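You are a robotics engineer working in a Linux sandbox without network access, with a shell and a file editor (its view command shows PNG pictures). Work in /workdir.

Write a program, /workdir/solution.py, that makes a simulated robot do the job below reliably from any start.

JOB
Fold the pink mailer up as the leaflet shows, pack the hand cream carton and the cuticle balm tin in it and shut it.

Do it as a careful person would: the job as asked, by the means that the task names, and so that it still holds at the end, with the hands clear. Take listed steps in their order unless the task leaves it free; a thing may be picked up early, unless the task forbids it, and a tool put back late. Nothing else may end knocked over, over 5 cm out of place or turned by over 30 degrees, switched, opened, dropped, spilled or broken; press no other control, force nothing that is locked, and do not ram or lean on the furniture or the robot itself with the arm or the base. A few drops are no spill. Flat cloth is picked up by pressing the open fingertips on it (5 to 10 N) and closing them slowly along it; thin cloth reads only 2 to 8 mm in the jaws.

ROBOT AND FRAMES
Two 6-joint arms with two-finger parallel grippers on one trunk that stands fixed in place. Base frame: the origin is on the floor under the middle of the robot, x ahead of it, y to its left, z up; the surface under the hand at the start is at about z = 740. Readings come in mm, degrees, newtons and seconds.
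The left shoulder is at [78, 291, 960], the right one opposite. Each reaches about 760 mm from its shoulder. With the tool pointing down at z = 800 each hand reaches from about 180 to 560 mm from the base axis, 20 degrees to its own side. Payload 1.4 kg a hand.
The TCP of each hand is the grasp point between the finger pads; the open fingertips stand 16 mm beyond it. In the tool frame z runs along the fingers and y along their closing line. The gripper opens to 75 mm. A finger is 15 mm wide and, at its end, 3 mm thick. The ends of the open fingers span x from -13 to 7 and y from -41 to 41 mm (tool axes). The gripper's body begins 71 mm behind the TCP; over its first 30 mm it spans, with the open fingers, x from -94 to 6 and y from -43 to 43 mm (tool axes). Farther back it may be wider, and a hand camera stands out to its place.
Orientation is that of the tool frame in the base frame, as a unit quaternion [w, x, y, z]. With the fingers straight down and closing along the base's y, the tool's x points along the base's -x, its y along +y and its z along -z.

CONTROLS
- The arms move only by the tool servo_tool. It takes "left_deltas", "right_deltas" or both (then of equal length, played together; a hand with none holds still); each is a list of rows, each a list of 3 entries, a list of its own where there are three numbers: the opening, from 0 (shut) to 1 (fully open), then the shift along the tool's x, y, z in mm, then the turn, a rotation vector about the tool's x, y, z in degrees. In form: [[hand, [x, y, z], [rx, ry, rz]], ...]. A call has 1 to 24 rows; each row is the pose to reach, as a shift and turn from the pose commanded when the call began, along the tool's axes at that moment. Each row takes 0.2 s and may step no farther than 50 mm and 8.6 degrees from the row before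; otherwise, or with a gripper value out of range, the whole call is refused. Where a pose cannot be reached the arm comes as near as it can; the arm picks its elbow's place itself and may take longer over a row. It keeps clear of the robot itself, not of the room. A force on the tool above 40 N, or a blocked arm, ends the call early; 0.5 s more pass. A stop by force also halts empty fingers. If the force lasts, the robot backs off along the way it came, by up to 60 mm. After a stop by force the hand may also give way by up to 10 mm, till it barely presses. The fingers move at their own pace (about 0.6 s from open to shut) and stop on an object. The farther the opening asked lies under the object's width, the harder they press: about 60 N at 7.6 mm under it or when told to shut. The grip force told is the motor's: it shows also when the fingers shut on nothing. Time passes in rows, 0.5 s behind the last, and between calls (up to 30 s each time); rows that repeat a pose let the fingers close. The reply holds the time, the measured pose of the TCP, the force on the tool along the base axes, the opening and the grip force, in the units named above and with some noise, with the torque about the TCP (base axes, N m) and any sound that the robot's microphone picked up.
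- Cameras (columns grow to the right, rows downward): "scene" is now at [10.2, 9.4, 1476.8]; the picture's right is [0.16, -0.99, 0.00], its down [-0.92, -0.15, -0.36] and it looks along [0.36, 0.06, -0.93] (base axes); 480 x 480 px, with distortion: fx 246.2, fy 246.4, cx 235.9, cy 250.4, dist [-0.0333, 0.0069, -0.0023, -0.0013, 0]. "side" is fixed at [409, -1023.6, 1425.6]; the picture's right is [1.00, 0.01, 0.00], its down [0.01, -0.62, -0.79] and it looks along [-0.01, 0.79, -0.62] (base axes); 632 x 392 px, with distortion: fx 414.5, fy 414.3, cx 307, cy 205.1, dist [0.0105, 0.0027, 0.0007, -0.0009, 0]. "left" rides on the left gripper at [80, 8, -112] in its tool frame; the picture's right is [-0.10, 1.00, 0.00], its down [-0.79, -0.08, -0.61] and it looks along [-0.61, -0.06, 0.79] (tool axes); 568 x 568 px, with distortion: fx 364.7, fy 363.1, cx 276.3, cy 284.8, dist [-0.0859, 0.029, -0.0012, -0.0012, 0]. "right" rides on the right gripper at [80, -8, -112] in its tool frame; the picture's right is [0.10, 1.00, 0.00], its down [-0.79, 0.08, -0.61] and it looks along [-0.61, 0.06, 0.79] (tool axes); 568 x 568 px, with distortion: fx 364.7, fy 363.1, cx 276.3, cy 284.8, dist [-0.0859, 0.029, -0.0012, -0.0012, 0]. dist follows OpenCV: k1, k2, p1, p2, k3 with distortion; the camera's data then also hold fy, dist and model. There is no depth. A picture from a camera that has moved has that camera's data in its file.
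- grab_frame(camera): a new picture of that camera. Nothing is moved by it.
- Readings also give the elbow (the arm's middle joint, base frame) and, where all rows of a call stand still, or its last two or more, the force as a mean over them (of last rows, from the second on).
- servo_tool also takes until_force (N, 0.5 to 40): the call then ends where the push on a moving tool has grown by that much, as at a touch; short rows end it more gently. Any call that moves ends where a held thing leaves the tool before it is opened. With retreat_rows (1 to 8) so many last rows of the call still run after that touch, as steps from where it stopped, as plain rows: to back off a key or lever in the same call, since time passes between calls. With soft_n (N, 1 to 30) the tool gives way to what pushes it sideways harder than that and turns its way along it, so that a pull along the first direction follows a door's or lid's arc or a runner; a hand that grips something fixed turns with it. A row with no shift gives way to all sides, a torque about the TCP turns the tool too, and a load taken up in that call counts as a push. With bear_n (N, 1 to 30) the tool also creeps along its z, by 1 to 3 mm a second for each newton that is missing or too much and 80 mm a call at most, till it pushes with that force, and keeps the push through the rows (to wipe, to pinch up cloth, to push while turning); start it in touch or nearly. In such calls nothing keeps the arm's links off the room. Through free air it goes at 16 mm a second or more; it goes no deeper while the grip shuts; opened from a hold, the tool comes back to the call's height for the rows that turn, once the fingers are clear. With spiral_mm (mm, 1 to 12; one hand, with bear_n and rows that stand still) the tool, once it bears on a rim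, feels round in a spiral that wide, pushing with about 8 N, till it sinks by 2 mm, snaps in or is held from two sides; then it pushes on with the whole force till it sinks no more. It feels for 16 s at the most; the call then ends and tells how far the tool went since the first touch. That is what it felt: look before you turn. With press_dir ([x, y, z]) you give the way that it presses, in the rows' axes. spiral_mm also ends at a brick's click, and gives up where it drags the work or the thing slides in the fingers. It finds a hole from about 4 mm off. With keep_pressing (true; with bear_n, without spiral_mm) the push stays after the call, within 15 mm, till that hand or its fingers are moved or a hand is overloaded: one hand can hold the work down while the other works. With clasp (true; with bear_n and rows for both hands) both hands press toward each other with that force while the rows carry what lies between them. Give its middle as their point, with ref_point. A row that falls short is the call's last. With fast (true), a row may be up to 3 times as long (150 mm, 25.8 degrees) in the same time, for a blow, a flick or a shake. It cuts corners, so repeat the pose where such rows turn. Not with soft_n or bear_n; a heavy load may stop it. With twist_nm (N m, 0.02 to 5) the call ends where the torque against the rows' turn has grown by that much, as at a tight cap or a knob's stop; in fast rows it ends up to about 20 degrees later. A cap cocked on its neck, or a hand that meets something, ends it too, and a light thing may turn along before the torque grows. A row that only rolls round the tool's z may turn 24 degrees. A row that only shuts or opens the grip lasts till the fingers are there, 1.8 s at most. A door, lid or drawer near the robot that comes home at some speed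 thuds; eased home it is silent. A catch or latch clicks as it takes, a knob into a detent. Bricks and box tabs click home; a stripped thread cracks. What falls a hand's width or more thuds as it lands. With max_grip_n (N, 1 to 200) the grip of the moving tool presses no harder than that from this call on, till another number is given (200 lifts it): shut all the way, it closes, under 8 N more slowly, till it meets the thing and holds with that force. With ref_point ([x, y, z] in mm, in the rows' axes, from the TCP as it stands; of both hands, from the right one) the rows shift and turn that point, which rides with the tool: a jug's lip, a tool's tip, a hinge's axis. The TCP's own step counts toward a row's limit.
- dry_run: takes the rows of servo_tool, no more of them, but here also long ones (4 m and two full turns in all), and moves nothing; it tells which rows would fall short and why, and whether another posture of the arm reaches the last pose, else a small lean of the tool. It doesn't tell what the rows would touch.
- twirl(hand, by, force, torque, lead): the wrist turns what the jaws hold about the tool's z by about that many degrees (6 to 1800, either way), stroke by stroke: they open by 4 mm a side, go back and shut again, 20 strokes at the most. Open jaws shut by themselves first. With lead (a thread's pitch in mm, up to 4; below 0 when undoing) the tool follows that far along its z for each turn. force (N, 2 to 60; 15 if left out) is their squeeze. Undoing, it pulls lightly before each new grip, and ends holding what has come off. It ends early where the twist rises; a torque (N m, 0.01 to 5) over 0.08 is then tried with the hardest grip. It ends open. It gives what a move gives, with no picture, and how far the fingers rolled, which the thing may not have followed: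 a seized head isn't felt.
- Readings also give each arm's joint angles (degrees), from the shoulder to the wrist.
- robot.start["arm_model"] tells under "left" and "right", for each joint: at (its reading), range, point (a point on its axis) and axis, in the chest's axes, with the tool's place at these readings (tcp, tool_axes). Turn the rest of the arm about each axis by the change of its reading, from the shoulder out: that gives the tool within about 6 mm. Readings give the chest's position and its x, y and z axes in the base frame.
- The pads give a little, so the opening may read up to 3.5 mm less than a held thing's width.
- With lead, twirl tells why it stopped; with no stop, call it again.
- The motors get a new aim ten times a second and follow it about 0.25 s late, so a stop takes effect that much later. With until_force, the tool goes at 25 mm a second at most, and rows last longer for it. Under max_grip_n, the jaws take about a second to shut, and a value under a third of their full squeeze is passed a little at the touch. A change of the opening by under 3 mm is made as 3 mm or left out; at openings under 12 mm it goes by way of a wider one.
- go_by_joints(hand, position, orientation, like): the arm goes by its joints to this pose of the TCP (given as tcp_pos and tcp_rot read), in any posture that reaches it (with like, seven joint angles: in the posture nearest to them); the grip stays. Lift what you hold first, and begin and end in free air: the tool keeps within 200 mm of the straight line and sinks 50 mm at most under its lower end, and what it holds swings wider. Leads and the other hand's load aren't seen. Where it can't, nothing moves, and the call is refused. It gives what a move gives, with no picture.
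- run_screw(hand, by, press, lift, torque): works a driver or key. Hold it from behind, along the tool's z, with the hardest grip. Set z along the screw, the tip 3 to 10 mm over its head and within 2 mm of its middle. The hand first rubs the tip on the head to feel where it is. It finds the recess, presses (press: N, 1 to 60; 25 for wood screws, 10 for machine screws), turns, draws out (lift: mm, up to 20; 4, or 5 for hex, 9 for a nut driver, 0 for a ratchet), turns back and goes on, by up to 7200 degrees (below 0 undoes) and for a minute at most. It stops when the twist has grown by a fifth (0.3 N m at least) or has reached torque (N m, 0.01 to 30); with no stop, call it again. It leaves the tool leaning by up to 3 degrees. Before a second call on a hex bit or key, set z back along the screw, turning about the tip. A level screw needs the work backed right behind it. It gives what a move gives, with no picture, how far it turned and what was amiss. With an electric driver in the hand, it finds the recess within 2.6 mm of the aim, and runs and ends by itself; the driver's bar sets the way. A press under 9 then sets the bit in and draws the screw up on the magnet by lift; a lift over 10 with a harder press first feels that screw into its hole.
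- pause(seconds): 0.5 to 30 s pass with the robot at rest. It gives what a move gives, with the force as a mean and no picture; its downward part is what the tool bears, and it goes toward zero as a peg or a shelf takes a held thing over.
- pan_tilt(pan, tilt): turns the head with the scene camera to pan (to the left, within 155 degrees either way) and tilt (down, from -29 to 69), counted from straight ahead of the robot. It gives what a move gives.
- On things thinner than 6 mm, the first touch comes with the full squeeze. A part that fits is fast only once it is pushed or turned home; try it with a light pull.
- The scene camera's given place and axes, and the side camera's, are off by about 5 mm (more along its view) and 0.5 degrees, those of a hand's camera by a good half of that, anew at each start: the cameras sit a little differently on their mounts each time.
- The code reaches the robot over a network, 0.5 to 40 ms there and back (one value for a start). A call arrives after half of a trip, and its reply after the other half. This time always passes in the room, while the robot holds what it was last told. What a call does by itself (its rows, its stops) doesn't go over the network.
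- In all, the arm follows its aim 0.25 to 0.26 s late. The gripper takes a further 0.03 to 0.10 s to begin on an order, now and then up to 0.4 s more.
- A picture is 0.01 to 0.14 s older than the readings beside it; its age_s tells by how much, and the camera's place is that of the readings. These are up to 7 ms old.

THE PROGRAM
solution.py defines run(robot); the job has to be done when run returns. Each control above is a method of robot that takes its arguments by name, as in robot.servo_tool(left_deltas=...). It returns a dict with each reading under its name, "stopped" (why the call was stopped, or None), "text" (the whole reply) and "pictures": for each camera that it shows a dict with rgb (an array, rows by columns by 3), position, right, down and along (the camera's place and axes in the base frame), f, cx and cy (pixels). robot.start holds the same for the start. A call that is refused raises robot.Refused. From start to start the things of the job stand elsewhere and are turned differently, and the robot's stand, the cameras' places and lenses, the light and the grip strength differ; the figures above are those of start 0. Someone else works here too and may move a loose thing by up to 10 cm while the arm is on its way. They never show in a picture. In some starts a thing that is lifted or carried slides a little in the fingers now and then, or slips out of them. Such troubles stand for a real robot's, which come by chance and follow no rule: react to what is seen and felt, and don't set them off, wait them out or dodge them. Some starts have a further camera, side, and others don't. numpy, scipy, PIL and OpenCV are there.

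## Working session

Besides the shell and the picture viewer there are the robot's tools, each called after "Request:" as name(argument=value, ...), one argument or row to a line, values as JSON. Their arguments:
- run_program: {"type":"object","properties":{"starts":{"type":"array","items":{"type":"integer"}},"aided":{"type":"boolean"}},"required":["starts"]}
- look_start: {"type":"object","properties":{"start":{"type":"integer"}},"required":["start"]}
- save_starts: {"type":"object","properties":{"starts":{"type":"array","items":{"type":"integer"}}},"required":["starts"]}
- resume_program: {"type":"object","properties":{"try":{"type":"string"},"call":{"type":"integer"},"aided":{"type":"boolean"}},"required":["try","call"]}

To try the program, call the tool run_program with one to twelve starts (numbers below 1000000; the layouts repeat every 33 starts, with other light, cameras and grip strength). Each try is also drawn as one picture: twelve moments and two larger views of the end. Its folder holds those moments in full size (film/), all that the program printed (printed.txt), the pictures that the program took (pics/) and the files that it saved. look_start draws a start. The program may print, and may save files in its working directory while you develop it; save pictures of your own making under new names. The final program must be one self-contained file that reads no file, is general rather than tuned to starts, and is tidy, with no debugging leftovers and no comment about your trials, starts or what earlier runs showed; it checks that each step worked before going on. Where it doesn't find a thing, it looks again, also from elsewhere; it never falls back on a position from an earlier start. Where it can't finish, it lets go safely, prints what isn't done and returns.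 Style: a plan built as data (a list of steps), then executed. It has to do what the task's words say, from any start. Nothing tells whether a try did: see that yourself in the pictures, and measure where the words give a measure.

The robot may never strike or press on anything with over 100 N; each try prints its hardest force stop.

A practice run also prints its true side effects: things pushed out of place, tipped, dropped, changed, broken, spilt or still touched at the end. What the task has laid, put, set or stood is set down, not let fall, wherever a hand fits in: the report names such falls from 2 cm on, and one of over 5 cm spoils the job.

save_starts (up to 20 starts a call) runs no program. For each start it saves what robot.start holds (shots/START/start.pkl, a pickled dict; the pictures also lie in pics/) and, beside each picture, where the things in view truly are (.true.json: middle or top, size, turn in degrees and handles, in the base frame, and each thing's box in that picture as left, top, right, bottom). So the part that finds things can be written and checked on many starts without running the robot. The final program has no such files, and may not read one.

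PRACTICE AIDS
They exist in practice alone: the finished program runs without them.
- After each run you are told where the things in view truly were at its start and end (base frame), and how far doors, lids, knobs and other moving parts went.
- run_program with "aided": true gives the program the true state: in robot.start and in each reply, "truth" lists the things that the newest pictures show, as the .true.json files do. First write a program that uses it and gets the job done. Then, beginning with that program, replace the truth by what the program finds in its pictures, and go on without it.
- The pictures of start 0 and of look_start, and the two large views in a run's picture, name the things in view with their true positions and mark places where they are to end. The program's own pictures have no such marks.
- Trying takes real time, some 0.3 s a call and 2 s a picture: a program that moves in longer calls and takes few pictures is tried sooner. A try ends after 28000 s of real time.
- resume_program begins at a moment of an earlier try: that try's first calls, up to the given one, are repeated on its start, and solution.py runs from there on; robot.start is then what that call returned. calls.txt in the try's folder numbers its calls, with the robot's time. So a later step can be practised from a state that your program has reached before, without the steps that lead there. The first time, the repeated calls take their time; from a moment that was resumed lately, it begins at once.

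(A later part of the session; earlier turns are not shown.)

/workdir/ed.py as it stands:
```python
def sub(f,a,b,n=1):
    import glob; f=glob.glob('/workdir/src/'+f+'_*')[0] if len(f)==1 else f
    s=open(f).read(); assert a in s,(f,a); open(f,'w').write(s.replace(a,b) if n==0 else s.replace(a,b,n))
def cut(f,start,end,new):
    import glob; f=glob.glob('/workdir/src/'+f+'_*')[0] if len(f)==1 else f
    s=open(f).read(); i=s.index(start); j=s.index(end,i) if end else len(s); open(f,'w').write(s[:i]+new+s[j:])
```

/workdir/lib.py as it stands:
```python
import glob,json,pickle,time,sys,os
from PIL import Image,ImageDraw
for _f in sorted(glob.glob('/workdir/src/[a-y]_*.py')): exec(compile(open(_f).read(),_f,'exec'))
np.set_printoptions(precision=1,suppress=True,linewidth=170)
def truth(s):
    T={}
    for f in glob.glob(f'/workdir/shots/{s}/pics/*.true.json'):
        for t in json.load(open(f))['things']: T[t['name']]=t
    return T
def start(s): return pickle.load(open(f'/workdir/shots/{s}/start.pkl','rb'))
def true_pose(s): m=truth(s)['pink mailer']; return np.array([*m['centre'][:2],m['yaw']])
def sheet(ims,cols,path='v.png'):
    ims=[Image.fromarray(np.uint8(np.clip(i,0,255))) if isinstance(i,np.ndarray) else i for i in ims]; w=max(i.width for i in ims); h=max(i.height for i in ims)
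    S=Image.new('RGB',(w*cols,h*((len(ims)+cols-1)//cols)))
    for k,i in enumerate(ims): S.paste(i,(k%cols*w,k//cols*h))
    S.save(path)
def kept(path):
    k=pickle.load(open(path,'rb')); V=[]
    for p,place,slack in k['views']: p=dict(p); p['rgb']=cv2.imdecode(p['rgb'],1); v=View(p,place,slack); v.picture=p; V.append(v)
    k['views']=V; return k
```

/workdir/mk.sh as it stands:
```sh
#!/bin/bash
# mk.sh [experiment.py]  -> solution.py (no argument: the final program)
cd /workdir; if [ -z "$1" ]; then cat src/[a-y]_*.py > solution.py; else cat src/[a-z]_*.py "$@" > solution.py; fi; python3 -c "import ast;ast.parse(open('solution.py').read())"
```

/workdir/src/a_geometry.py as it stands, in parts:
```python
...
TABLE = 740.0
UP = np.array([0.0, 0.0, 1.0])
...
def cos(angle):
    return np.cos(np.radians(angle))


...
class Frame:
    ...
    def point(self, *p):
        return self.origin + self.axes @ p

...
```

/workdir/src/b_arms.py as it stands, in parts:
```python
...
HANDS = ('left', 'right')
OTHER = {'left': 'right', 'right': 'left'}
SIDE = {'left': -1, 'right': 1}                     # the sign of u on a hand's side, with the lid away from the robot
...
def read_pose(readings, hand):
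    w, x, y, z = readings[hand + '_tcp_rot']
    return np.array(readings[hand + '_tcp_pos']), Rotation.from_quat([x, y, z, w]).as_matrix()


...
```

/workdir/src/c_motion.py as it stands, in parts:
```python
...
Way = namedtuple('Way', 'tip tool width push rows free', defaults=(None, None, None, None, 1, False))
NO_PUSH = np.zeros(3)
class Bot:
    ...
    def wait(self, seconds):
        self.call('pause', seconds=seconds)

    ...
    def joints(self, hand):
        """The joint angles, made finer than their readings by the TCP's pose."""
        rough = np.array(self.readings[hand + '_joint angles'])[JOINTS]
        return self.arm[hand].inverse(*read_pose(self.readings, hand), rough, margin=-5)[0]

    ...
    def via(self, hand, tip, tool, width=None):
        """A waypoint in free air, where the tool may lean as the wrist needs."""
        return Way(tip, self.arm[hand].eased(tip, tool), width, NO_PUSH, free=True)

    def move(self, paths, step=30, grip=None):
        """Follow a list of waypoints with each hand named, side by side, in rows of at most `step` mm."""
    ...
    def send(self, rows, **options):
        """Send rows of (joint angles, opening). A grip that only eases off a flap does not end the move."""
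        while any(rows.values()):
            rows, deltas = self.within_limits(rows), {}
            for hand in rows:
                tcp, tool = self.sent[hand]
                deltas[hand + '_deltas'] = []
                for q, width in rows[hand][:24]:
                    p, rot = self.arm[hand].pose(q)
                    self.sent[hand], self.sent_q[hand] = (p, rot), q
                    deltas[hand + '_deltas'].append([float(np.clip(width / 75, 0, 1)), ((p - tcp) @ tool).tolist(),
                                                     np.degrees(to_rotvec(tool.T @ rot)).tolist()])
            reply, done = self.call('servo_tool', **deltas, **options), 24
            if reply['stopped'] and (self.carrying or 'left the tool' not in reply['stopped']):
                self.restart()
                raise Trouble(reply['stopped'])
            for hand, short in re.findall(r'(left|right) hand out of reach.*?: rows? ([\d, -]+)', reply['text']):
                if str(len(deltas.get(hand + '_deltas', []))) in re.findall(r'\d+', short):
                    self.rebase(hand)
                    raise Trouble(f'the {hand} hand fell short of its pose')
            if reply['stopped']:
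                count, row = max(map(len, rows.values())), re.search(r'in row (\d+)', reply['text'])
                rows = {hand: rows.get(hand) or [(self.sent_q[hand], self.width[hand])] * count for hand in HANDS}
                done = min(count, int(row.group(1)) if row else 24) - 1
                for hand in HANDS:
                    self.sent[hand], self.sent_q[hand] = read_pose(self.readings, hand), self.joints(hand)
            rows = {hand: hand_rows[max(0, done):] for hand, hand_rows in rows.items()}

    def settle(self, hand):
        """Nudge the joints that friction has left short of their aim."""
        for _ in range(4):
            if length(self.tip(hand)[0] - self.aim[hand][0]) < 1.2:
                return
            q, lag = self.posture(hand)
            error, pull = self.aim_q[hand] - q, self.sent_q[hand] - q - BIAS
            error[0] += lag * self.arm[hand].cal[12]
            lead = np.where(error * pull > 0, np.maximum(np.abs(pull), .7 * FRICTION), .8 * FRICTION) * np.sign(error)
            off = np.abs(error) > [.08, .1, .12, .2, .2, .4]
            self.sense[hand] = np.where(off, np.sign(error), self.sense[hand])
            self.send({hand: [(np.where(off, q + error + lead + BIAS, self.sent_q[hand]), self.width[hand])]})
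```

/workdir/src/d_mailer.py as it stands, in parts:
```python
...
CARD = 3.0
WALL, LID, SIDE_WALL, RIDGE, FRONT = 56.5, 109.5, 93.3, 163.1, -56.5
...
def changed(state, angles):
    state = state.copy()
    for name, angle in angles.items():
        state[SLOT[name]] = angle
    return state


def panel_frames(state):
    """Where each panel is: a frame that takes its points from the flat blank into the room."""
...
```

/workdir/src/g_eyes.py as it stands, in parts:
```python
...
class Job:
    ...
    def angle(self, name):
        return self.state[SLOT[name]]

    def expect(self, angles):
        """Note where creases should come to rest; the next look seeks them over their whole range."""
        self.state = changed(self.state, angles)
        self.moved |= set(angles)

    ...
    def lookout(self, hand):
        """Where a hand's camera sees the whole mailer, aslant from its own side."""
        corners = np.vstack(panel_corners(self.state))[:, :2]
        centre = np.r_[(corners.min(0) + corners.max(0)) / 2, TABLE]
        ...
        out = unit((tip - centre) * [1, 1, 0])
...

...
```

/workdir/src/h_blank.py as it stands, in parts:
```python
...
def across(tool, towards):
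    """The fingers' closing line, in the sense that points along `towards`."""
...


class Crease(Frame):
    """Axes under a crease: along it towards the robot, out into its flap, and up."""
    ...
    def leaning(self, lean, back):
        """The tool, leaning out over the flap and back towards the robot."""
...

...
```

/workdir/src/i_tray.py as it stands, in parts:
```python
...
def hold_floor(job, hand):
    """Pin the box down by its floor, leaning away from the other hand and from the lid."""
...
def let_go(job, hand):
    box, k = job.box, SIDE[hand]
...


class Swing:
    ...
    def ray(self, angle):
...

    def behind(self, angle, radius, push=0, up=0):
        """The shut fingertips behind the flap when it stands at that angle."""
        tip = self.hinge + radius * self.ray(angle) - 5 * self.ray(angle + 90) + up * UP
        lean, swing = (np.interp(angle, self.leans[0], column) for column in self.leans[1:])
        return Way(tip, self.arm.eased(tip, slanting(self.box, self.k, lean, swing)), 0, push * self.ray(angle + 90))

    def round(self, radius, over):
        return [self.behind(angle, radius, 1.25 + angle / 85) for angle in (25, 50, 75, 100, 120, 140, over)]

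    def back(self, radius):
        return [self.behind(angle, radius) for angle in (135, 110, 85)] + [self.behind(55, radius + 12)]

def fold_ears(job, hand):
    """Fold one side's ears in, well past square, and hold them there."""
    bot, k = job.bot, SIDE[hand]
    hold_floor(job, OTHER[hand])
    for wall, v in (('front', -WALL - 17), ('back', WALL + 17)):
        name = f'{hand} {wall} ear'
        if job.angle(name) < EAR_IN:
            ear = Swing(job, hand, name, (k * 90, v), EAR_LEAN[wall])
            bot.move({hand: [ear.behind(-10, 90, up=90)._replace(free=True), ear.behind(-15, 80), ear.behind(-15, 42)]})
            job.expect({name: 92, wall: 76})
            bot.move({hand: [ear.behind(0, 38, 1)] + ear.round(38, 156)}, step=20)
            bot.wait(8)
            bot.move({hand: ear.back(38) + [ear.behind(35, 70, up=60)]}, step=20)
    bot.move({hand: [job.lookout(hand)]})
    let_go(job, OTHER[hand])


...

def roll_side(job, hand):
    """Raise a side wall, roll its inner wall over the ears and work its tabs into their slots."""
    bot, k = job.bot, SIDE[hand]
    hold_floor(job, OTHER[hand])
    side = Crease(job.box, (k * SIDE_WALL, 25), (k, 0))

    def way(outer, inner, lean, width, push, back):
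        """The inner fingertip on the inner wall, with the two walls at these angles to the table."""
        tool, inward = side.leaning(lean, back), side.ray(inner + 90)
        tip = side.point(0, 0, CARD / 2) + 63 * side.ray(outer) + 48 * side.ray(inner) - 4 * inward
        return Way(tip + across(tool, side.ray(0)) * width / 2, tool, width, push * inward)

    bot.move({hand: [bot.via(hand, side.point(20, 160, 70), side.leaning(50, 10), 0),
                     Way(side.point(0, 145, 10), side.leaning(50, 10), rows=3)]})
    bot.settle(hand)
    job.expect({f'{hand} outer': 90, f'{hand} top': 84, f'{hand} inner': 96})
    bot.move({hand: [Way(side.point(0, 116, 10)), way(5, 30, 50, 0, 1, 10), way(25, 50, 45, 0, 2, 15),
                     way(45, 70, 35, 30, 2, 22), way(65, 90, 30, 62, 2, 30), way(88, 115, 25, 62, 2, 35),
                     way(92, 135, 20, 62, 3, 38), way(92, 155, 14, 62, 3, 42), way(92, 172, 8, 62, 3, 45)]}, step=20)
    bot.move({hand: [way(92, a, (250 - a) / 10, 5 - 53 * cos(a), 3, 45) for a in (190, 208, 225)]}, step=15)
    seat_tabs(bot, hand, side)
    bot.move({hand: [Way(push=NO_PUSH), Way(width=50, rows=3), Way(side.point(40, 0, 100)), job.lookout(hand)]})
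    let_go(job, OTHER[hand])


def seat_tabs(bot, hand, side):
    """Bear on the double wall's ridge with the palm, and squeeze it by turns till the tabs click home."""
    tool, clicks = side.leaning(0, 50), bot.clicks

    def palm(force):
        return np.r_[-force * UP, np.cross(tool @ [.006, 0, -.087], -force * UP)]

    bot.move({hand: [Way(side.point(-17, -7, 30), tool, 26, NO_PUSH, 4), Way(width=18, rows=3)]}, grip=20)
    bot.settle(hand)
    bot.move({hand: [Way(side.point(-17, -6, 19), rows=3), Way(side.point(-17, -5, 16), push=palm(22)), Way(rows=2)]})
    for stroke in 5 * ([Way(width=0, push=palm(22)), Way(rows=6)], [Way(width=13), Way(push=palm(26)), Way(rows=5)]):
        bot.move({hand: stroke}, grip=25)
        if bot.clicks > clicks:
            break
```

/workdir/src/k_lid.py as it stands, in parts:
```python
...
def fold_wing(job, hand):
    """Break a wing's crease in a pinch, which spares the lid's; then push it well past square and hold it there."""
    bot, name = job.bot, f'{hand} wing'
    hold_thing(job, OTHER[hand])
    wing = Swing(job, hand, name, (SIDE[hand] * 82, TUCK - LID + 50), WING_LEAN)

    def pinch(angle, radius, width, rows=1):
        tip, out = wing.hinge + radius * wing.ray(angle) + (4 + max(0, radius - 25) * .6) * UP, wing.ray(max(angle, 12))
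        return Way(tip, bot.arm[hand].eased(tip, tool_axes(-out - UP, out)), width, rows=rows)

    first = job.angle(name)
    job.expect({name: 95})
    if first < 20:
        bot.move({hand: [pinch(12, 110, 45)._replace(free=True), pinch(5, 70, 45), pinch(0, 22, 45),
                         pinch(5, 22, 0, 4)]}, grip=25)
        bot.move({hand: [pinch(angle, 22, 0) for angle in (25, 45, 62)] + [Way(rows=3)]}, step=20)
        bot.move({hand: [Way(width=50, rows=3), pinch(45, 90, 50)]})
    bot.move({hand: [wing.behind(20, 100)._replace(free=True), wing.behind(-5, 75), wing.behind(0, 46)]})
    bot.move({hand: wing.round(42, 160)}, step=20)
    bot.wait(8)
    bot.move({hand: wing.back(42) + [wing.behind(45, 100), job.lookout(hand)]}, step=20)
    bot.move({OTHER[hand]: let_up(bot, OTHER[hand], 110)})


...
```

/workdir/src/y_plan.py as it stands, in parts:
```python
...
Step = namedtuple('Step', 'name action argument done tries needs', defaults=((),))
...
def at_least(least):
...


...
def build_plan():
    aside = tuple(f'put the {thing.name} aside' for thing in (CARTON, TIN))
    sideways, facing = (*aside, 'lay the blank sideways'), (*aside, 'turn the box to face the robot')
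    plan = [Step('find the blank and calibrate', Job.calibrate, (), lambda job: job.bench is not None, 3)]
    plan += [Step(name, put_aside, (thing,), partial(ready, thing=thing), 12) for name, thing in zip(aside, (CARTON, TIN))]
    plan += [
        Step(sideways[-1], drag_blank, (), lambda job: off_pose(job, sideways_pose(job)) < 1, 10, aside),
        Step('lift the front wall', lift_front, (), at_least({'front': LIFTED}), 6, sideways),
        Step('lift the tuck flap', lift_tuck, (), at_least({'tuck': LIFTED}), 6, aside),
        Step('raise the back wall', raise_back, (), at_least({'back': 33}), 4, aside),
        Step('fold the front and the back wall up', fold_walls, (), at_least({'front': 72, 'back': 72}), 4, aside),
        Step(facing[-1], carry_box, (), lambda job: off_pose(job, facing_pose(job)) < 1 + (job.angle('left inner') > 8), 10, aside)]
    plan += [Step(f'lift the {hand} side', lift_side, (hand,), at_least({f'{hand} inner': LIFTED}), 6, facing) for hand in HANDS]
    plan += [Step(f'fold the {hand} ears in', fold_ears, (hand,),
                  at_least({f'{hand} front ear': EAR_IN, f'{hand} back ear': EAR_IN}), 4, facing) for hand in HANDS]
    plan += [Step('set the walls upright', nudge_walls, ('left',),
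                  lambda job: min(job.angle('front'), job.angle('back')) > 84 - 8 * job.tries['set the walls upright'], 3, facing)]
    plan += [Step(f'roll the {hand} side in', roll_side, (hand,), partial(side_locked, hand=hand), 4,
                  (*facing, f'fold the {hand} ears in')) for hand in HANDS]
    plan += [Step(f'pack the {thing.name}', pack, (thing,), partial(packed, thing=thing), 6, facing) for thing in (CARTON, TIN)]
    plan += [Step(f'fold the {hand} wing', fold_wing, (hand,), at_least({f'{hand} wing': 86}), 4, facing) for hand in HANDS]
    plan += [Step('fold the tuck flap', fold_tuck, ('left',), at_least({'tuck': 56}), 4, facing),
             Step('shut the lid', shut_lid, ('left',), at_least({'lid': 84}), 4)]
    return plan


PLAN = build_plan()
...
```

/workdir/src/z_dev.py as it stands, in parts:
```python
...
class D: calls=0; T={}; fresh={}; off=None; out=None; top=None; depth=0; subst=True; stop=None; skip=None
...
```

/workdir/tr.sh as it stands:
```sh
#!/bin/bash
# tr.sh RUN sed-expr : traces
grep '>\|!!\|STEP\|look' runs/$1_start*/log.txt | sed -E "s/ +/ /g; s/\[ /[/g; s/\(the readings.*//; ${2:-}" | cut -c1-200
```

```bash
cd /workdir; python3 - <<'E'
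exec(open('ed.py').read())
sub('i','''        lean, swing = (np.interp''','''        tip[2] = max(tip[2], TABLE + 14.5)
        lean, swing = (np.interp''')
cut('i','def roll_side','def seat_tabs','''def raise_side(job, hand, top=91):
    """Pinch the inner wall and swing the outer wall up by it, against the ears."""
    bot, k, outer, inner = job.bot, SIDE[hand], f'{hand} outer', f'{hand} inner'
    hold_floor(job, OTHER[hand])
    side, first, bend = Crease(job.box, (k * SIDE_WALL, 0), (k, 0)), job.angle(outer), job.angle(inner)
    ridge = job.angle(f'{hand} top')

    def pinch(angle, bend, width, force=0, out=0, rows=1):
        slope, wall = angle + ridge + bend, panel_frames(changed(job.state, {outer: angle, inner: bend}))[inner]
        tip = wall.point(k * (RIDGE + 38 + out), -18, CARD / 2 + max(0, width / 2 - 9) * (slope < 50))
        return Way(tip, side.leaning(90 - max(36, slope), 28), width,
                   force * (1.5 * side.ray(angle) + 2 * side.ray(angle + 90)), rows)

    start = pinch(first, bend, 38, out=50)
    bot.move({hand: [bot.via(hand, start.tip + 60 * UP, start.tool, 38), start]})
    bot.settle(hand)
    bot.move({hand: [pinch(first, bend, 38, rows=4), pinch(first, max(bend, 34 - first - ridge), 0, rows=5)]}, grip=25)
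    job.expect({outer: 55, inner: 25})
    bot.move({hand: [pinch(first + (top - first) * t, bend + (5 - bend) * t ** .7, 0, 1) for t in np.linspace(0, 1, 9)[1:]]},
             step=25)
    bot.wait(7)
    bot.move({hand: [pinch(angle, 15, 0, .3) for angle in (80, 65)] + [pinch(57, 22, 36, rows=3), pinch(57, 22, 36, out=45),
                                                                       job.lookout(hand)]}, step=25)
    let_go(job, OTHER[hand])


def roll_side(job, hand):
    """Roll an inner wall over the ears and work its tabs into their slots."""
    bot, k = job.bot, SIDE[hand]
    hold_floor(job, OTHER[hand])
    side, first = Crease(job.box, (k * SIDE_WALL, 25), (k, 0)), job.angle(f'{hand} outer')
    slope = first + job.angle(f'{hand} top') + job.angle(f'{hand} inner')

    def way(outer, inner, push, off=4):
        """The inner fingertip on the inner wall, with the two walls at these angles to the table."""
        lean, back = np.interp(inner, [90, 135, 172, 225], [30, 20, 8, 2.5]), np.interp(inner, [90, 172], [30, 45])
        tool, inward, width = side.leaning(lean, back), side.ray(inner + 90), 62 if inner < 180 else 5 - 53 * cos(inner)
        tip = side.point(0, 0, CARD / 2) + 63 * side.ray(outer) + 47 * side.ray(inner) - off * inward
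        return Way(tip + across(tool, side.ray(0)) * width / 2, tool, width, push * inward)

    start, upright = way(first, slope, 0, 22), max(slope + 92 - first + 20, 140)
    bot.move({hand: [bot.via(hand, start.tip + 45 * UP, start.tool, 62), start]})
    bot.settle(hand)
    job.expect({f'{hand} outer': 90, f'{hand} top': 84, f'{hand} inner': 96})
    bot.move({hand: [way(first + (92 - first) * t, slope + (upright - slope) * t, 1 + 2 * t) for t in (0, .3, .6, 1)]
              + [way(92, inner, 3) for inner in (155, 172, 190, 208, 225) if inner > upright + 5]}, step=15)
    seat_tabs(bot, hand, side)
    bot.move({hand: [Way(push=NO_PUSH), Way(width=50, rows=3), Way(side.point(40, 0, 100)), job.lookout(hand)]})
    let_go(job, OTHER[hand])


''')
sub('y','''    plan += [Step(f'roll the {hand} side in', roll_side, (hand,), partial(side_locked, hand=hand), 4,
                  (*facing, f'fold the {hand} ears in')) for hand in HANDS]''','''    plan += [Step(f'raise the {hand} side', raise_side, (hand,), at_least({f'{hand} outer': 35}), 4, facing) for hand in HANDS]
    plan += [Step(f'roll the {hand} side in', roll_side, (hand,), partial(side_locked, hand=hand), 4,
                  (*facing, f'fold the {hand} ears in', f'raise the {hand} side')) for hand in HANDS]''')
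E
python3 fake.py 3 | cut -c1-260 | grep  '~~ r[ao]\|TROUB\|^rai'; cat > e1.py <<'E'
D.stop='roll the right'; D.traced={'roll':4,'raise':8}; D.cams=('scene',)
PLAN[:]=[s._replace(tries=1) if s.name.startswith('roll') else s for s in PLAN]
def resumed(job): D.skip='raise the left side'
E
./mk.sh e1.py
```

```text
raise the back wall 29s [ 390.   65. -180.]
raise the left side 37s [420.   0. -90.]
  ~~ raise the left side r rail/front 2[-14,-2,8]
raise the right side 37s [420.   0. -90.]
  ~~ raise the right side l rail/front 2[14,-2,8]
  ~~ roll the left side in l bar/tuck 2[-92,32,91] rail/LFE 2[-91,43,13]
  ~~ roll the left side in r rail/front 2[-14,-2,8]
  ~~ roll the right side in r bar/tuck 2[92,32,91] rail/RFE 2[91,43,13]
  ~~ roll the right side in l rail/front 2[14,-2,8]
```

Request:
resume_program(
  try="runs/063_start28",
  call=348,
  aided=true,
)

```text
start 28: the program ran to its end; ended at 850 s after 167 calls; force stops 0; side effects: none; picture: runs/066_start28/film.png
truly, at the start (base frame, mm): pink mailer middle [454.0, 17.0, 741.0], turned -60.0 degrees; hand cream carton middle [680.0, 358.0, 750.0], turned -60.0 degrees; pink mailer inside top [458.0, 19.0, 743.0], turned -60.0 degrees; cuticle balm tin middle [566.0, -309.0, 749.0], turned -163.0 degrees; pink mailer front wall middle [378.0, -27.0, 741.0], turned to 0.0 degrees (shut 90.0, open 0.0); pink mailer right front ear middle [437.0, -126.0, 741.0], turned to -0.0 degrees (shut 90.0, open 0.0); pink mailer left front ear middle [322.0, 73.0, 741.0], turned to -0.0 degrees (shut 90.0, open 0.0); pink mailer right outer wall middle [517.0, -91.0, 741.0], turned to -0.0 degrees (shut 90.0, open 0.0); pink mailer right wall top middle [534.0, -121.0, 741.0],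 turned to 0.0 degrees (shut 90.0, open 0.0); pink mailer left outer wall middle [392.0, 125.0, 741.0], turned to -0.0 degrees (shut 90.0, open 0.0); pink mailer left inner wall middle [357.0, 185.0, 741.0], turned to 0.0 degrees (shut 90.0, open 0.0); pink mailer right inner wall middle [551.0, -151.0, 741.0], turned to 0.0 degrees (shut 90.0, open 0.0); pink mailer left wall top middle [374.0, 156.0, 741.0], turned to 0.0 degrees (shut 90.0, open 0.0); pink mailer back wall middle [530.0, 61.0, 741.0], turned to -0.0 degrees (shut 90.0, open 0.0); pink mailer right back ear middle [587.0, -39.0, 741.0], turned to 0.0 degrees (shut 90.0, open 0.0); pink mailer left back ear middle [472.0, 160.0, 741.0], turned to 0.0 degrees (shut 90.0, open 0.0)
truly, at the end (base frame, mm): pink mailer middle [444.0, -1.0, 741.0], turned -87.0 degrees; hand cream carton middle [364.0, 397.0, 750.0], turned 19.0 degrees; pink mailer inside top [448.0, 0.0, 743.0], turned -87.0 degrees; cuticle balm tin middle [386.0, -385.0, 749.0], turned -180.0 degrees; pink mailer right inner wall middle [453.0, -151.0, 822.0], turned to 21.9 degrees (shut 90.0, open 0.0); pink mailer right wall top middle [452.0, -138.0, 791.0], turned to -0.2 degrees (shut 90.0, open 0.0)
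truly, parts that move: pink mailer front wall turns from 90 (shut) to 0 (open) degrees: 0 at the start, 0 to 85.1 on the way, 83.2 at the end; pink mailer right front ear turns from 90 (shut) to 0 (open) degrees: -0 at the start, -0 to 105.3 on the way, 102.2 at the end; pink mailer left front ear turns from 90 (shut) to 0 (open) degrees: -0 at the start, -0 to 110.6 on the way, 90 at the end; pink mailer right outer wall turns from 90 (shut) to 0 (open) degrees: -0 at the start, -0 to 91.8 on the way, 47.8 at the end; pink mailer right wall top turns from 90 (shut) to 0 (open) degrees: 0 at the start, -2.9 to 1.3 on the way, -0.2 at the end; pink mailer left outer wall turns from 90 (shut) to 0 (open) degrees: -0 at the start, -0 to 91.7 on the way, 51.8 at the end; pink mailer left inner wall turns from 90 (shut) to 0 (open) degrees: 0 at the start, 0 to 132.7 on the way, 71 at the end; pink mailer right inner wall turns from 90 (shut) to 0 (open) degrees: 0 at the start, 0 to 34.2 on the way, 21.9 at the end
roll the left side in: stopped in row 3 (right hand): the arm was blocked; the commanded pose is now the measured one
Stopped: could not roll the left side in. Not done: roll the left side in; roll the right side in; pack the hand cream carton; pack the cuticle balm tin; fold the left wing; fold the right wing; fold the tuck flap; shut the lid.
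```

```bash
cd /workdir; ./tr.sh 066 's/(front|tuck|RFE|RBE)[=~][0-9]+ //g' | grep 'l\[-[0-9]\{2\} \|l\[-1[0-9][0-9] [-0-9]* [0-9]\{1,2\}\]\|STEP\|look\|!!' | sed -E 's/ r\[.*//' | cut -c1-150
```

```text
348 STEP raise the left side t=705
371 > [428.5 3.4 269.3] back=82 LFE=102 LBE=98 LI=38 | l[-189 -17 27] d[1.6 -1.3 2.1] w10
373 > [428.5 3.4 269.3] back=82 LFE=102 LBE=98 LI=38 | l[-191 -18 25] d[1.4 -2.4 1.6] w2
375 > [428.5 3.4 269.3] back=82 LFE=102 LBE=98 LO=45 LI=22 | l[-157 -16 86] d[-7.6 -12.3 -19.5] w2
377 > [428.5 3.4 269.3] back=82 LFE=102 LBE=98 LO=90 LT=-3 LI=12 | l[-87 -17 108] d[-18.3 -6.6 -6.2] w2
395 look 1.5s [428.5 4.4 269.3] err[-0.4 -1.6 -0.6] back~81 LFE=102 LBE=98 LO=50 LI=25 RI=34
395 STEP raise the right side t=749
397 > [428.5 4.4 269.3] back=82 LFE=102 LBE=98 LO=50 LI=25 RI=34 | l[-99 -49 143] d[0.3 1.4 4.8] w75
399 > [428.5 4.4 269.3] back=82 LFE=102 LBE=98 LO=50 LI=25 | l[-35 -43 109] d[-0.4 4.5 6 ] w75
427 > [428.5 4.4 269.3] back=82 LFE=102 LBE=98 LO=50 LI=25 RI=22 | l[-27 -36 96] d[2.9 4.6 -3.4] w0
429 > [428.5 4.4 269.3] back=82 LFE=102 LBE=98 LO=50 LI=25 RI=22 | l[-57 -67 131] d[4.9 3.5 -1.1] w0
436 look 1.5s [428.5 4.4 269.3] err[0. -1.1 -0.4] back~82 LFE=102 LBE=98 LO=50 LI=25 RO=51 RI=22
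436 STEP roll the left side in t=793
461 > [430.5 5.4 269.3] back=82 LFE=102 LBE=98 LO=50 LI=25 RO=50 | l[-192 23 73] d[1.6 0.8 6.1] w63
463 > [430.5 5.4 269.3] back=82 LFE=102 LBE=98 LO=50 LI=25 RO=50 | l[-192 23 71] d[1.8 -3 2.4] w63
465 > [430.5 5.4 269.3] back=82 LFE=102 LBE=98 LO=50 LI=25 RO=50 | l[-192 25 75] d[1.4 -6.8 -7.7] w63
467 > [430.5 5.4 269.3] back=82 LFE=102 LBE=98 LO=64 LI=30 RO=50 | l[-152 25 89] d[-4 -5.6 -8.5] w63
469 > [430.5 5.4 269.3] back=82 LFE=102 LBE=98 LO=84 LT=3 LI=37 RO=50 | l[-113 20 94] d[-2.6 -0.1 -3.2] w63
471 > [430.5 5.4 269.3] back=82 LFE=104 LBE=101 LO=92 LT=11 LI=63 RO=50 | l[-83 17 78] d[-6.1 2.4 7.7] w63
473 > [430.5 5.4 269.3] back=82 LFE=103 LBE=98 LO=89 LT=12 LI=100 RO=50 | l[-73 16 55] d[5.2 3.8 10.5] w60
475 > [431.5 4.4 268.3] back=81 LFE=110 LBE=100 LO=92 LT=4 LI=116 RO=50 | l[-71 20 48] d[21.6 8.7 33.2] w46
477 > [441.5 1.2 264.3] back=80 LFE=92 LBE=90 LO=90 LT=11 LI=133 RO=49 | l[-79 27 40] d[11.2 5.5 15.6] w33
479 > [441.5 1.2 264.3] back=80 LFE=90 LBE=90 LO=90 LT=33 LI=128 RO=49 | l[-84 27 39] d[5.9 5.6 15.1] w20
480 !! ['stopped in row 1 (left hand): the held thing left the tool; the commanded pose is now the measured one']
481 !! ['stopped in row 3 (right hand): the arm was blocked; the commanded pose is now the measured one']
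482 > [442.5 0.2 264.3] back=80 LFE=90 LBE=90 LO=90 LT=44 LI=122 RO=49 | l[-86 29 35] d[0 0 -0] w18
484 > [444.5 5.2 264.3] back=80 LFE=90 LBE=89 LO=89 LT=33 LI=112 RO=48 | l[-81 29 36] d[0.7 0.7 0.8] w38
486 > [429.5 4.4 272.3] back=79 LFE=90 LBE=89 LO=84 LT=25 LI=93 RO=48 | l[-82 17 65] d[-1.7 3.6 -4.5] w39
488 > [430.4 -6.6 272.3] back=79 LFE=90 LBE=89 LO=52 LT=22 LI=71 RO=48 | l[-94 14 144] d[-5.2 -2.6 -11.4] w38
490 > [430.4 -5.6 272.3] back=79 LFE=90 LBE=89 LO=52 LT=22 LI=71 RO=48 | l[-93 14 144] d[-5 -2.5 -11.2] w38
492 > [429.4 -6.6 272.3] back=79 LFE=90 LBE=89 LO=52 LT=21 LI=71 RO=48 | l[-94 15 144] d[-4.9 -2.5 -11 ] w38
494 > [429.4 -6.6 272.3] back=79 LFE=90 LBE=89 LO=52 LT=21 LI=71 | l[-94 16 144] d[-4.9 -2.4 -11.1] w38
505 look 1.8s [429.4 -6.6 272.3] err[-0.3 -0.7 0.3] back~79 LFE=90(+13) LBE=89(+8) LO=52 LT=21(-16) LI=71(+17) RO=48 RI=22
```

```bash
cd /workdir; cut -c1-200 runs/048_start32/printed.txt | head -30; cut -c1-200 runs/044_start32/printed.txt | head -14; ls runs/066_start28/pics | sed -n '60,80p' | tr '\n' ' '
```

```text
204  [422.9 -26.2 275.3] front88 back88 lid-0 tuck16 LFE91 LBE101 LO88 LT18 LI87 LW-1 RFE90 RBE90 RO90 RT80 RI100 RW0
206  [422.9 -26.2 275.3] LBE90 LO90 LT15 LI138
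206  l at [-85.   19.7  21.2] err [ -9.5  -5.3 -12.1] rot [-2.   1.8  1.1] F [-1.  -1.4 -0.3] w 44.3 g 0.6
212  [426.9 -26.2 273.3] LT39 LI128
212  l at [-85.3  39.7  26.1] err [ 1.  -2.3 -3.9] rot [ 0.2  1.3 -0.8] F [-4.   1.8  2. ] w 18.4 g 2.3
  !! 213 ['stopped in row 1 (left hand): the held thing left the tool; the commanded pose is now the measured one']
215  [428.9 -26.2 273.3] LT49 LI120
215  l at [-89.2  36.6  14.3] err [-0.9 -5.4 -1.7] rot [-0.1  0.9  1.3] F [ -1.1   4.7 -25.9] w 17.6 g 0.5
217  [428.9 -26.2 273.3] LT60
217  l at [-92.7  37.3  14.1] err [-4.4 -4.7 -1.9] rot [-0.8  0.6  2.3] F [  0.    4.6 -25.7] w 8.6 g 36.2
219  [428.9 -26.2 273.3] LT70 LI107
219  l at [-92.9  36.5  11.3] err [-4.6 -5.5 -4.7] rot [-1.2  0.5  2.1] F [ -2.5   2.6 -26.8] w 12.6 g 0.1
221  [428.9 -26.2 273.3] LT72 LI108
221  l at [-89.7  40.5  18.6] err [-1.4 -1.5  2.6] rot [-1.  -0.5  1.4] F [  0.2   3.4 -20.3] w 9.0 g 36.4
  !! 222 ['heard: click, click']
223  [428.9 -26.2 272.3] LT85 LI96
223  l at [-92.7  36.6   9.9] err [-4.4 -5.4 -6.1] rot [-1.2  0.5  1.8] F [ -2.6   1.3 -26.8] w 12.6 g 0.1
225  [428.9 -26.2 272.3] LBE101
231 tray [431.9 -27.2 274.3] LBE90
SAVED b call 231
139  [399.9 -12.2 271.3] front83 back81 tuck16 RFE90 RBE90 RO90 RT21 RI131
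141  [413.9 -17.2 271.3] front83 back81 tuck16 RFE90 RBE90 RO90 RT41 RI125
141  r at [91.7 36.1 26.4] err [4.4 3.1 4.4] rot [ 0.2 -0.6  0.5] F [ 0.8 -1.   0.6] w 19.1 g 5.4
  !! 142 ['stopped in row 8 (right hand): the held thing left the tool; the commanded pose is now the measured one']
144  [425.9 -17.2 272.3] front83 back82 tuck16 RFE89 RBE89 RO89 RT72 RI100
144  r at [91.6 27.1  7.2] err [ 3.3 -5.9 -2.8] rot [ 0.3  0.6 -1. ] F [  1.    3.1 -27.1] w 18.0 g 0.0
146  [425.9 -17.2 272.3] front83 back82 tuck16 RFE89 RBE90 RO90 RT71 RI103
146  r at [91.8 27.4  7.3] err [ 3.5 -5.6 -2.7] rot [ 0.6  0.6 -1. ] F [  0.1   4.1 -29.2] w 14.4 g 4.9
148  [425.9 -17.2 272.3] front83 back82 tuck16 RFE89 RBE90 RO90 RT71 RI103
148  r at [89.3 31.7 13.2] err [ 1.  -1.3  3.2] rot [ 0.1 -0.2 -0.6] F [ -0.6   5.7 -24.6] w 14.4 g 4.7
150  [425.9 -17.2 272.3] front83 back82 tuck16 RFE90 RBE90 RO90 RT71 RI104
150  r at [89.3 31.7 13.3] err [ 1.  -1.3  3.3] rot [ 0.3 -0.2 -0.6] F [ -1.6   4.7 -23.7] w 14.0 g 9.1
152  [425.9 -17.2 272.3] front83 back82 tuck16 RFE90 RBE90 RO90 RT71 RI104
152  r at [89.6 31.9 13.3] err [ 1.3 -1.1  3.3] rot [ 0.4 -0.2 -0.6] F [ -1.2   4.6 -24. ] w 13.7 g 8.1
451_scene.png 453_scene.json 453_scene.png 455_scene.json 455_scene.png 457_scene.json 457_scene.png 459_scene.json 459_scene.png 461_scene.json 461_scene.png 463_scene.json 463_scene.png 465_scene.json 465_scene.png 467_scene.json 467_scene.png 470_scene.json 470_scene.png 472_scene.json 472_scene.png 
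```

```bash
cd /workdir; python3 - <<'E'
exec(open('ed.py').read())
sub('i','''    def round(self, radius, over):
        return [self.behind(angle, radius, 1.25 + angle / 85) for angle in (25, 50, 75, 100, 120, 140, over)]

    def back(self, radius):
        return [self.behind(angle, radius) for angle in (135, 110, 85)] + [self.behind(55, radius + 12)]''','''    def round(self, radius, over):
        return [self.behind(angle, radius, 1.25 + angle / 85) for angle in np.linspace(25, over, 7)]

    def back(self, radius, over):
        return [self.behind(angle, radius) for angle in np.linspace(over - 25, 80, 3)] + [self.behind(55, radius + 12)]''')
sub('i',"for wall, v in (('front', -WALL - 17), ('back', WALL + 17)):","for wall, v, over in (('front', -WALL - 17, 133), ('back', WALL + 17, 138)):")
sub('i',"ear.round(38, 156)","ear.round(38, over)")
sub('i',"ear.back(38)","ear.back(38, over)")
sub('i',"{name: 92, wall: 76}","{name: 88, wall: 68}")
sub('k',"wing.back(42)","wing.back(42, 160)")
cut('i','def roll_side','# ====','''def roll_side(job, hand):
    """Roll an inner wall over the ears and down, till the fingers straddle the double wall."""
    bot, k = job.bot, SIDE[hand]
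    hold_floor(job, OTHER[hand])
    side, first = Crease(job.box, (k * SIDE_WALL, 36), (k, 0)), job.angle(f'{hand} outer')
    slope = first + job.angle(f'{hand} top') + job.angle(f'{hand} inner')

    def way(outer, inner, push, off=4):
        """The inner fingertip on the inner wall, with the two walls at these angles to the table."""
        tool, inward = side.leaning(np.interp(inner, [90, 135, 172, 250], [30, 20, 8, 1]), 50), side.ray(inner + 90)
        tip = side.point(0, 0, CARD / 2) + 66 * side.ray(outer) + 46 * side.ray(inner) - off * inward
        width = 62 if inner < 180 else 7 - 50 * cos(inner)
        return Way(tip + across(tool, side.ray(0)) * width / 2, tool, width, push * inward)

    start, upright = way(first, slope, 0, 22), max(slope + 92 - first + 20, 140)
    bot.move({hand: [bot.via(hand, start.tip + 45 * UP, start.tool, 62), start]})
    bot.settle(hand)
    job.expect({f'{hand} outer': 90, f'{hand} top': 84, f'{hand} inner': 96})
    bot.move({hand: [way(first + (92 - first) * t, slope + (upright - slope) * t, 1 + 2 * t) for t in (0, .3, .6, 1)]
              + [way(92, inner, 3) for inner in (155, 172, 190, 208) if inner > upright + 5]}, step=15)
    bot.move({hand: [way(92, inner, 2)._replace(rows=2) for inner in (225, 240)]
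              + [Way(side.point(0, -7, 25), width=18, push=NO_PUSH, rows=4)]}, grip=20)
    let_go(job, OTHER[hand])
    seat_tabs(bot, hand, side)
    bot.move({hand: [Way(push=NO_PUSH), Way(width=45, rows=3), Way(side.point(40, 0, 100)), job.lookout(hand)]})


def seat_tabs(bot, hand, side):
    """Bear on the double wall's ridge with the palm, and squeeze it by turns till the tabs click home."""
    tool, clicks = side.leaning(0, 50), bot.clicks

    def palm(force):
        return np.r_[-force * UP, np.cross(tool @ [.006, 0, -.087], -force * UP)]

    bot.move({hand: [Way(side.point(0, -6, 19), tool, rows=3), Way(side.point(0, -5, 16), push=palm(22)), Way(rows=2)]})
    for stroke in 7 * ([Way(width=0, push=palm(22)), Way(rows=6)], [Way(width=13), Way(push=palm(26)), Way(rows=5)]):
        bot.move({hand: stroke}, grip=25)
        if bot.clicks > clicks:
            break


''')
cut('c',"            if reply['stopped']:\n                count","    def settle",'''            if reply['stopped']:
                done = int((re.findall(r'in row (\\d+)', reply['text']) or [24])[0]) - 1
                self.resume([hand for hand in HANDS if hand not in rows])
            rows = {hand: hand_rows[max(0, done):] for hand, hand_rows in rows.items()}

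    def resume(self, idle):
        """After a stop, which slackens both hands, make the idle ones bear down again."""
        rows = {hand: [(self.sent_q[hand], self.width[hand])] for hand in idle}
        for hand in HANDS:
            self.sent[hand], self.sent_q[hand] = read_pose(self.readings, hand), self.joints(hand)
        self.send(rows)

''')
E
python3 fake.py 3 | cut -c1-260 | grep  '~~ [rf][ao]\|TROUB'; cat > e1.py <<'E'
D.stop='pack'; D.traced={'roll':6}; D.cams=('scene',)
PLAN[:]=[s._replace(tries=1) if s.name.startswith('roll') else s for s in PLAN]
E
./mk.sh e1.py
```

```text
  ~~ fold the left ears in l rail/LI 2[-90,-17,22]
  ~~ fold the right ears in r finger/RBE -0[125,81,22]
  ~~ raise the left side r rail/front 2[-14,-2,8]
  ~~ raise the right side l rail/front 2[14,-2,8]
  ~~ roll the left side in l bar/tuck 2[-92,32,91] rail/LFE 0[-91,43,12]
  ~~ roll the left side in r rail/front 2[-14,-2,8]
  ~~ roll the right side in r bar/tuck 2[92,32,91] rail/RFE 0[91,43,12]
  ~~ roll the right side in l rail/front 2[14,-2,8]
  ~~ fold the left wing ## cam/housing 7[-39,59,118],[23,8,24]
  ~~ fold the right wing l rail/LW 0[-31,8,26]Traceback (most recent call last):
  File "<stdin>", line 16, in <module>
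  File "<string>", line 6, in cut
ValueError: substring not found
```

```bash
cd /workdir; python3 - <<'E'
exec(open('ed.py').read())
cut('i','def roll_side',None,'''def roll_side(job, hand):
    """Roll an inner wall over the ears and down, till the fingers straddle the double wall."""
    bot, k = job.bot, SIDE[hand]
    hold_floor(job, OTHER[hand])
    side, first = Crease(job.box, (k * SIDE_WALL, 36), (k, 0)), job.angle(f'{hand} outer')
    slope = first + job.angle(f'{hand} top') + job.angle(f'{hand} inner')

    def way(outer, inner, push, off=4):
        """The inner fingertip on the inner wall, with the two walls at these angles to the table."""
        tool, inward = side.leaning(np.interp(inner, [90, 135, 172, 250], [30, 20, 8, 1]), 50), side.ray(inner + 90)
        tip = side.point(0, 0, CARD / 2) + 66 * side.ray(outer) + 46 * side.ray(inner) - off * inward
        width = 62 if inner < 180 else 7 - 50 * cos(inner)
        return Way(tip + across(tool, side.ray(0)) * width / 2, tool, width, push * inward)

    start, upright = way(first, slope, 0, 22), max(slope + 92 - first + 20, 140)
    bot.move({hand: [bot.via(hand, start.tip + 45 * UP, start.tool, 62), start]})
    bot.settle(hand)
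    job.expect({f'{hand} outer': 90, f'{hand} top': 84, f'{hand} inner': 96})
    bot.move({hand: [way(first + (92 - first) * t, slope + (upright - slope) * t, 1 + 2 * t) for t in (0, .3, .6, 1)]
              + [way(92, inner, 3) for inner in (155, 172, 190, 208) if inner > upright + 5]}, step=15)
    bot.move({hand: [way(92, inner, 2)._replace(rows=2) for inner in (225, 240)]
              + [Way(side.point(0, -7, 25), width=18, push=NO_PUSH, rows=4)]}, grip=20)
    let_go(job, OTHER[hand])
    seat_tabs(bot, hand, side)
    bot.move({hand: [Way(push=NO_PUSH), Way(width=45, rows=3), Way(side.point(40, 0, 100)), job.lookout(hand)]})


def seat_tabs(bot, hand, side):
    """Bear on the double wall's ridge with the palm, and squeeze it by turns till the tabs click home."""
    tool, clicks = side.leaning(0, 50), bot.clicks

    def palm(force):
        return np.r_[-force * UP, np.cross(tool @ [.006, 0, -.087], -force * UP)]

    bot.move({hand: [Way(side.point(0, -6, 19), tool, rows=3), Way(side.point(0, -5, 16), push=palm(22)), Way(rows=2)]})
    for stroke in 7 * ([Way(width=0, push=palm(22)), Way(rows=6)], [Way(width=13), Way(push=palm(26)), Way(rows=5)]):
        bot.move({hand: stroke}, grip=25)
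        if bot.clicks > clicks:
            break


''')
cut('c',"            if reply['stopped']:\n                count","    def settle",'''            if reply['stopped']:
                done = int((re.findall(r'in row (\\d+)', reply['text']) or [24])[0]) - 1
                self.resume([hand for hand in HANDS if hand not in rows and self.push[hand].any()])
            rows = {hand: hand_rows[max(0, done):] for hand, hand_rows in rows.items()}

    def resume(self, holding):
        """After a stop, which slackens both hands, make those that hold the box bear down again."""
        rows = {hand: [(self.sent_q[hand], self.width[hand])] for hand in holding}
        for hand in HANDS:
            self.sent[hand], self.sent_q[hand] = read_pose(self.readings, hand), self.joints(hand)
        self.send(rows)

''')
E
python3 fake.py 3 | cut -c1-260 | grep  '~~ roll\|TROUB'; ./mk.sh e1.py
```

```text
  ~~ roll the left side in r rail/front 2[-14,-2,8]
  ~~ roll the left side in l rail/LFE 2[-85,39,15]
  ~~ roll the right side in l rail/front 2[14,-2,8]
  ~~ roll the right side in r rail/RFE 2[85,39,15]
```

```bash
cd /workdir; python3 - <<'E'
exec(open('ed.py').read())
sub('c',"""                done = int((re.findall(r'in row (\\d+)', reply['text']) or [24])[0]) - 1""","""                done = min(24, *map(len, rows.values()), *map(int, re.findall(r'in row (\\d+)', reply['text']))) - 1""")
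E
./mk.sh e1.py
```

```text
(no output)
```

Request:
resume_program(
  try="runs/063_start28",
  call=300,
  aided=true,
)

```text
start 28: the program crashed; ended at 811 s after 116 calls; force stops 0; side effects: ac box left side is still touched; ac box left inner is still touched; picture: runs/067_start28/film.png
truly, at the start (base frame, mm): pink mailer middle [454.0, 17.0, 741.0], turned -60.0 degrees; hand cream carton middle [680.0, 358.0, 750.0], turned -60.0 degrees; pink mailer inside top [458.0, 19.0, 743.0], turned -60.0 degrees; cuticle balm tin middle [566.0, -309.0, 749.0], turned -163.0 degrees; pink mailer front wall middle [378.0, -27.0, 741.0], turned to 0.0 degrees (shut 90.0, open 0.0); pink mailer right front ear middle [437.0, -126.0, 741.0], turned to -0.0 degrees (shut 90.0, open 0.0); pink mailer left front ear middle [322.0, 73.0, 741.0], turned to -0.0 degrees (shut 90.0, open 0.0); pink mailer right outer wall middle [517.0, -91.0, 741.0], turned to -0.0 degrees (shut 90.0, open 0.0); pink mailer right wall top middle [534.0, -121.0, 741.0], turned to 0.0 degrees (shut 90.0, open 0.0); pink mailer left outer wall middle [392.0, 125.0, 741.0], turned to -0.0 degrees (shut 90.0, open 0.0); pink mailer left inner wall middle [357.0, 185.0, 741.0], turned to 0.0 degrees (shut 90.0, open 0.0); pink mailer right inner wall middle [551.0, -151.0, 741.0], turned to 0.0 degrees (shut 90.0, open 0.0); pink mailer left wall top middle [374.0, 156.0, 741.0], turned to 0.0 degrees (shut 90.0, open 0.0); pink mailer back wall middle [530.0, 61.0, 741.0], turned to -0.0 degrees (shut 90.0, open 0.0); pink mailer right back ear middle [587.0, -39.0, 741.0], turned to 0.0 degrees (shut 90.0, open 0.0); pink mailer left back ear middle [472.0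, 160.0, 741.0], turned to 0.0 degrees (shut 90.0, open 0.0)
truly, at the end (base frame, mm): pink mailer middle [443.0, 9.0, 741.0], turned -91.0 degrees; hand cream carton middle [364.0, 397.0, 750.0], turned 19.0 degrees; pink mailer inside top [447.0, 9.0, 743.0], turned -91.0 degrees; cuticle balm tin middle [386.0, -385.0, 749.0], turned -180.0 degrees; pink mailer left back ear middle [480.0, 98.0, 775.0], turned to 89.9 degrees (shut 90.0, open 0.0); pink mailer left inner wall middle [444.0, 90.0, 779.0], turned to 125.0 degrees (shut 90.0, open 0.0); pink mailer left outer wall middle [444.0, 102.0, 773.0], turned to 90.4 degrees (shut 90.0, open 0.0); pink mailer left wall top middle [444.0, 99.0, 807.0], turned to 42.0 degrees (shut 90.0, open 0.0); pink mailer left front ear middle [409.0, 99.0, 774.0], turned to 89.9 degrees (shut 90.0, open 0.0); pink mailer front wall middle [383.0, 10.0, 772.0], turned to 83.2 degrees (shut 90.0, open 0.0); pink mailer right front ear middle [406.0, -82.0, 774.0], turned to 87.0 degrees (shut 90.0, open 0.0); pink mailer back wall middle [503.0, 8.0, 773.0], turned to 82.5 degrees (shut 90.0, open 0.0); pink mailer left lid wing middle [517.0, 113.0, 859.0], turned to 0.3 degrees (shut 90.0, open 0.0); pink mailer right back ear middle [477.0, -81.0, 775.0], turned to 92.2 degrees (shut 90.0, open 0.0); pink mailer lid middle [516.0, 8.0, 858.0], turned to -1.2 degrees (shut 90.0, open 0.0); pink mailer right outer wall middle [441.0, -105.0, 766.0], turned to 49.8 degrees (shut 90.0, open 0.0)
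truly, parts that move: pink mailer front wall turns from 90 (shut) to 0 (open) degrees: 0 at the start, 0 to 139.7 on the way, 83.2 at the end; pink mailer right front ear turns from 90 (shut) to 0 (open) degrees: -0 at the start, -6.8 to 147.1 on the way, 87 at the end; pink mailer left front ear turns from 90 (shut) to 0 (open) degrees: -0 at the start, -6.8 to 145.9 on the way, 89.9 at the end; pink mailer right outer wall turns from 90 (shut) to 0 (open) degrees: -0 at the start, -0.1 to 90.5 on the way, 49.8 at the end; pink mailer right wall top turns from 90 (shut) to 0 (open) degrees: 0 at the start, -2.7 to 2.6 on the way, -0.4 at the end; pink mailer left outer wall turns from 90 (shut) to 0 (open) degrees: -0 at the start, -0.6 to 90.4 on the way, 90.4 at the end; pink mailer left inner wall turns from 90 (shut) to 0 (open) degrees: 0 at the start, 0 to 133.8 on the way, 125 at the end; pink mailer right inner wall turns from 90 (shut) to 0 (open) degrees: 0 at the start, 0 to 61.6 on the way, 22.4 at the end
Traceback (most recent call last):
  File "solution.py", line 1875, in run
    try: _run(robot); log('END')
         ~~~~^^^^^^^
  File "solution.py", line 1768, in run
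    achieve(job, undone[0])
    ~~~~~~~^^^^^^^^^^^^^^^^
  File "solution.py", line 1862, in achieve
    try: _achieve(job,step)
         ~~~~~~~~^^^^^^^^^^
  File "solution.py", line 1761, in achieve
    attempt(job, step)
    ~~~~~~~^^^^^^^^^^^
  File "solution.py", line 1895, in attempt
    D.job=job; D.trace=next((v for k,v in D.traced.items() if step.name.startswith(k)),0); _attempt2(job,step)
                                                                                           ~~~~~~~~~^^^^^^^^^^
  File "solution.py", line 1868, in attempt
    save(job); log('STEP',step.name,f"t={job.bot.readings['t']:.0f}"); _attempt(job,step)
                                                                       ~~~~~~~~^^^^^^^^^^
  File "solution.py", line 1747, in attempt
    step.action(job, *step.argument)
    ~~~~~~~~~~~^^^^^^^^^^^^^^^^^^^^^
  File "solution.py", line 1374, in roll_side
    let_go(job, OTHER[hand])
    ~~~~~~^^^^^^^^^^^^^^^^^^
  File "solution.py", line 1263, in let_go
    job.bot.move({hand: rise(job.bot, hand, 35) + [Way(box.point(k * 12, -25, 80)), Way(box.point(k * 60, -70, 130))]})
    ~~~~~~~~~~~~^^^^^^^^^^^^^^^^^^^^^^^^^^^^^^^^^^^^^^^^^^^^^^^^^^^^^^^^^^^^^^^^^^^^^^^^^^^^^^^^^^^^^^^^^^^^^^^^^^^^^^^
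  File "solution.py", line 344, in move
    self.send(rows, **({} if grip is None else {'max_grip_n': grip}))
    ~~~~~~~~~^^^^^^^^^^^^^^^^^^^^^^^^^^^^^^^^^^^^^^^^^^^^^^^^^^^^^^^^
  File "solution.py", line 1889, in send
    try: _send(self,{h:r[k:k+D.trace] for h,r in rows.items()},**o)
         ~~~~~^^^^^^^^^^^^^^^^^^^^^^^^^^^^^^^^^^^^^^^^^^^^^^^^^^^^^
  File "solution.py", line 410, in send
    self.resume([hand for hand in HANDS if hand not in rows and self.push[hand].any()])
    ~~~~~~~~~~~^^^^^^^^^^^^^^^^^^^^^^^^^^^^^^^^^^^^^^^^^^^^^^^^^^^^^^^^^^^^^^^^^^^^^^^^
  File "solution.py", line 418, in resume
    self.send(rows)
    ~~~~~~~~~^^^^^^
  File "solution.py", line 1888, in send
    for k in range(0,max(map(len,rows.values())),D.trace):
                     ~~~^^^^^^^^^^^^^^^^^^^^^^^^
ValueError: max() iterable argument is empty
```

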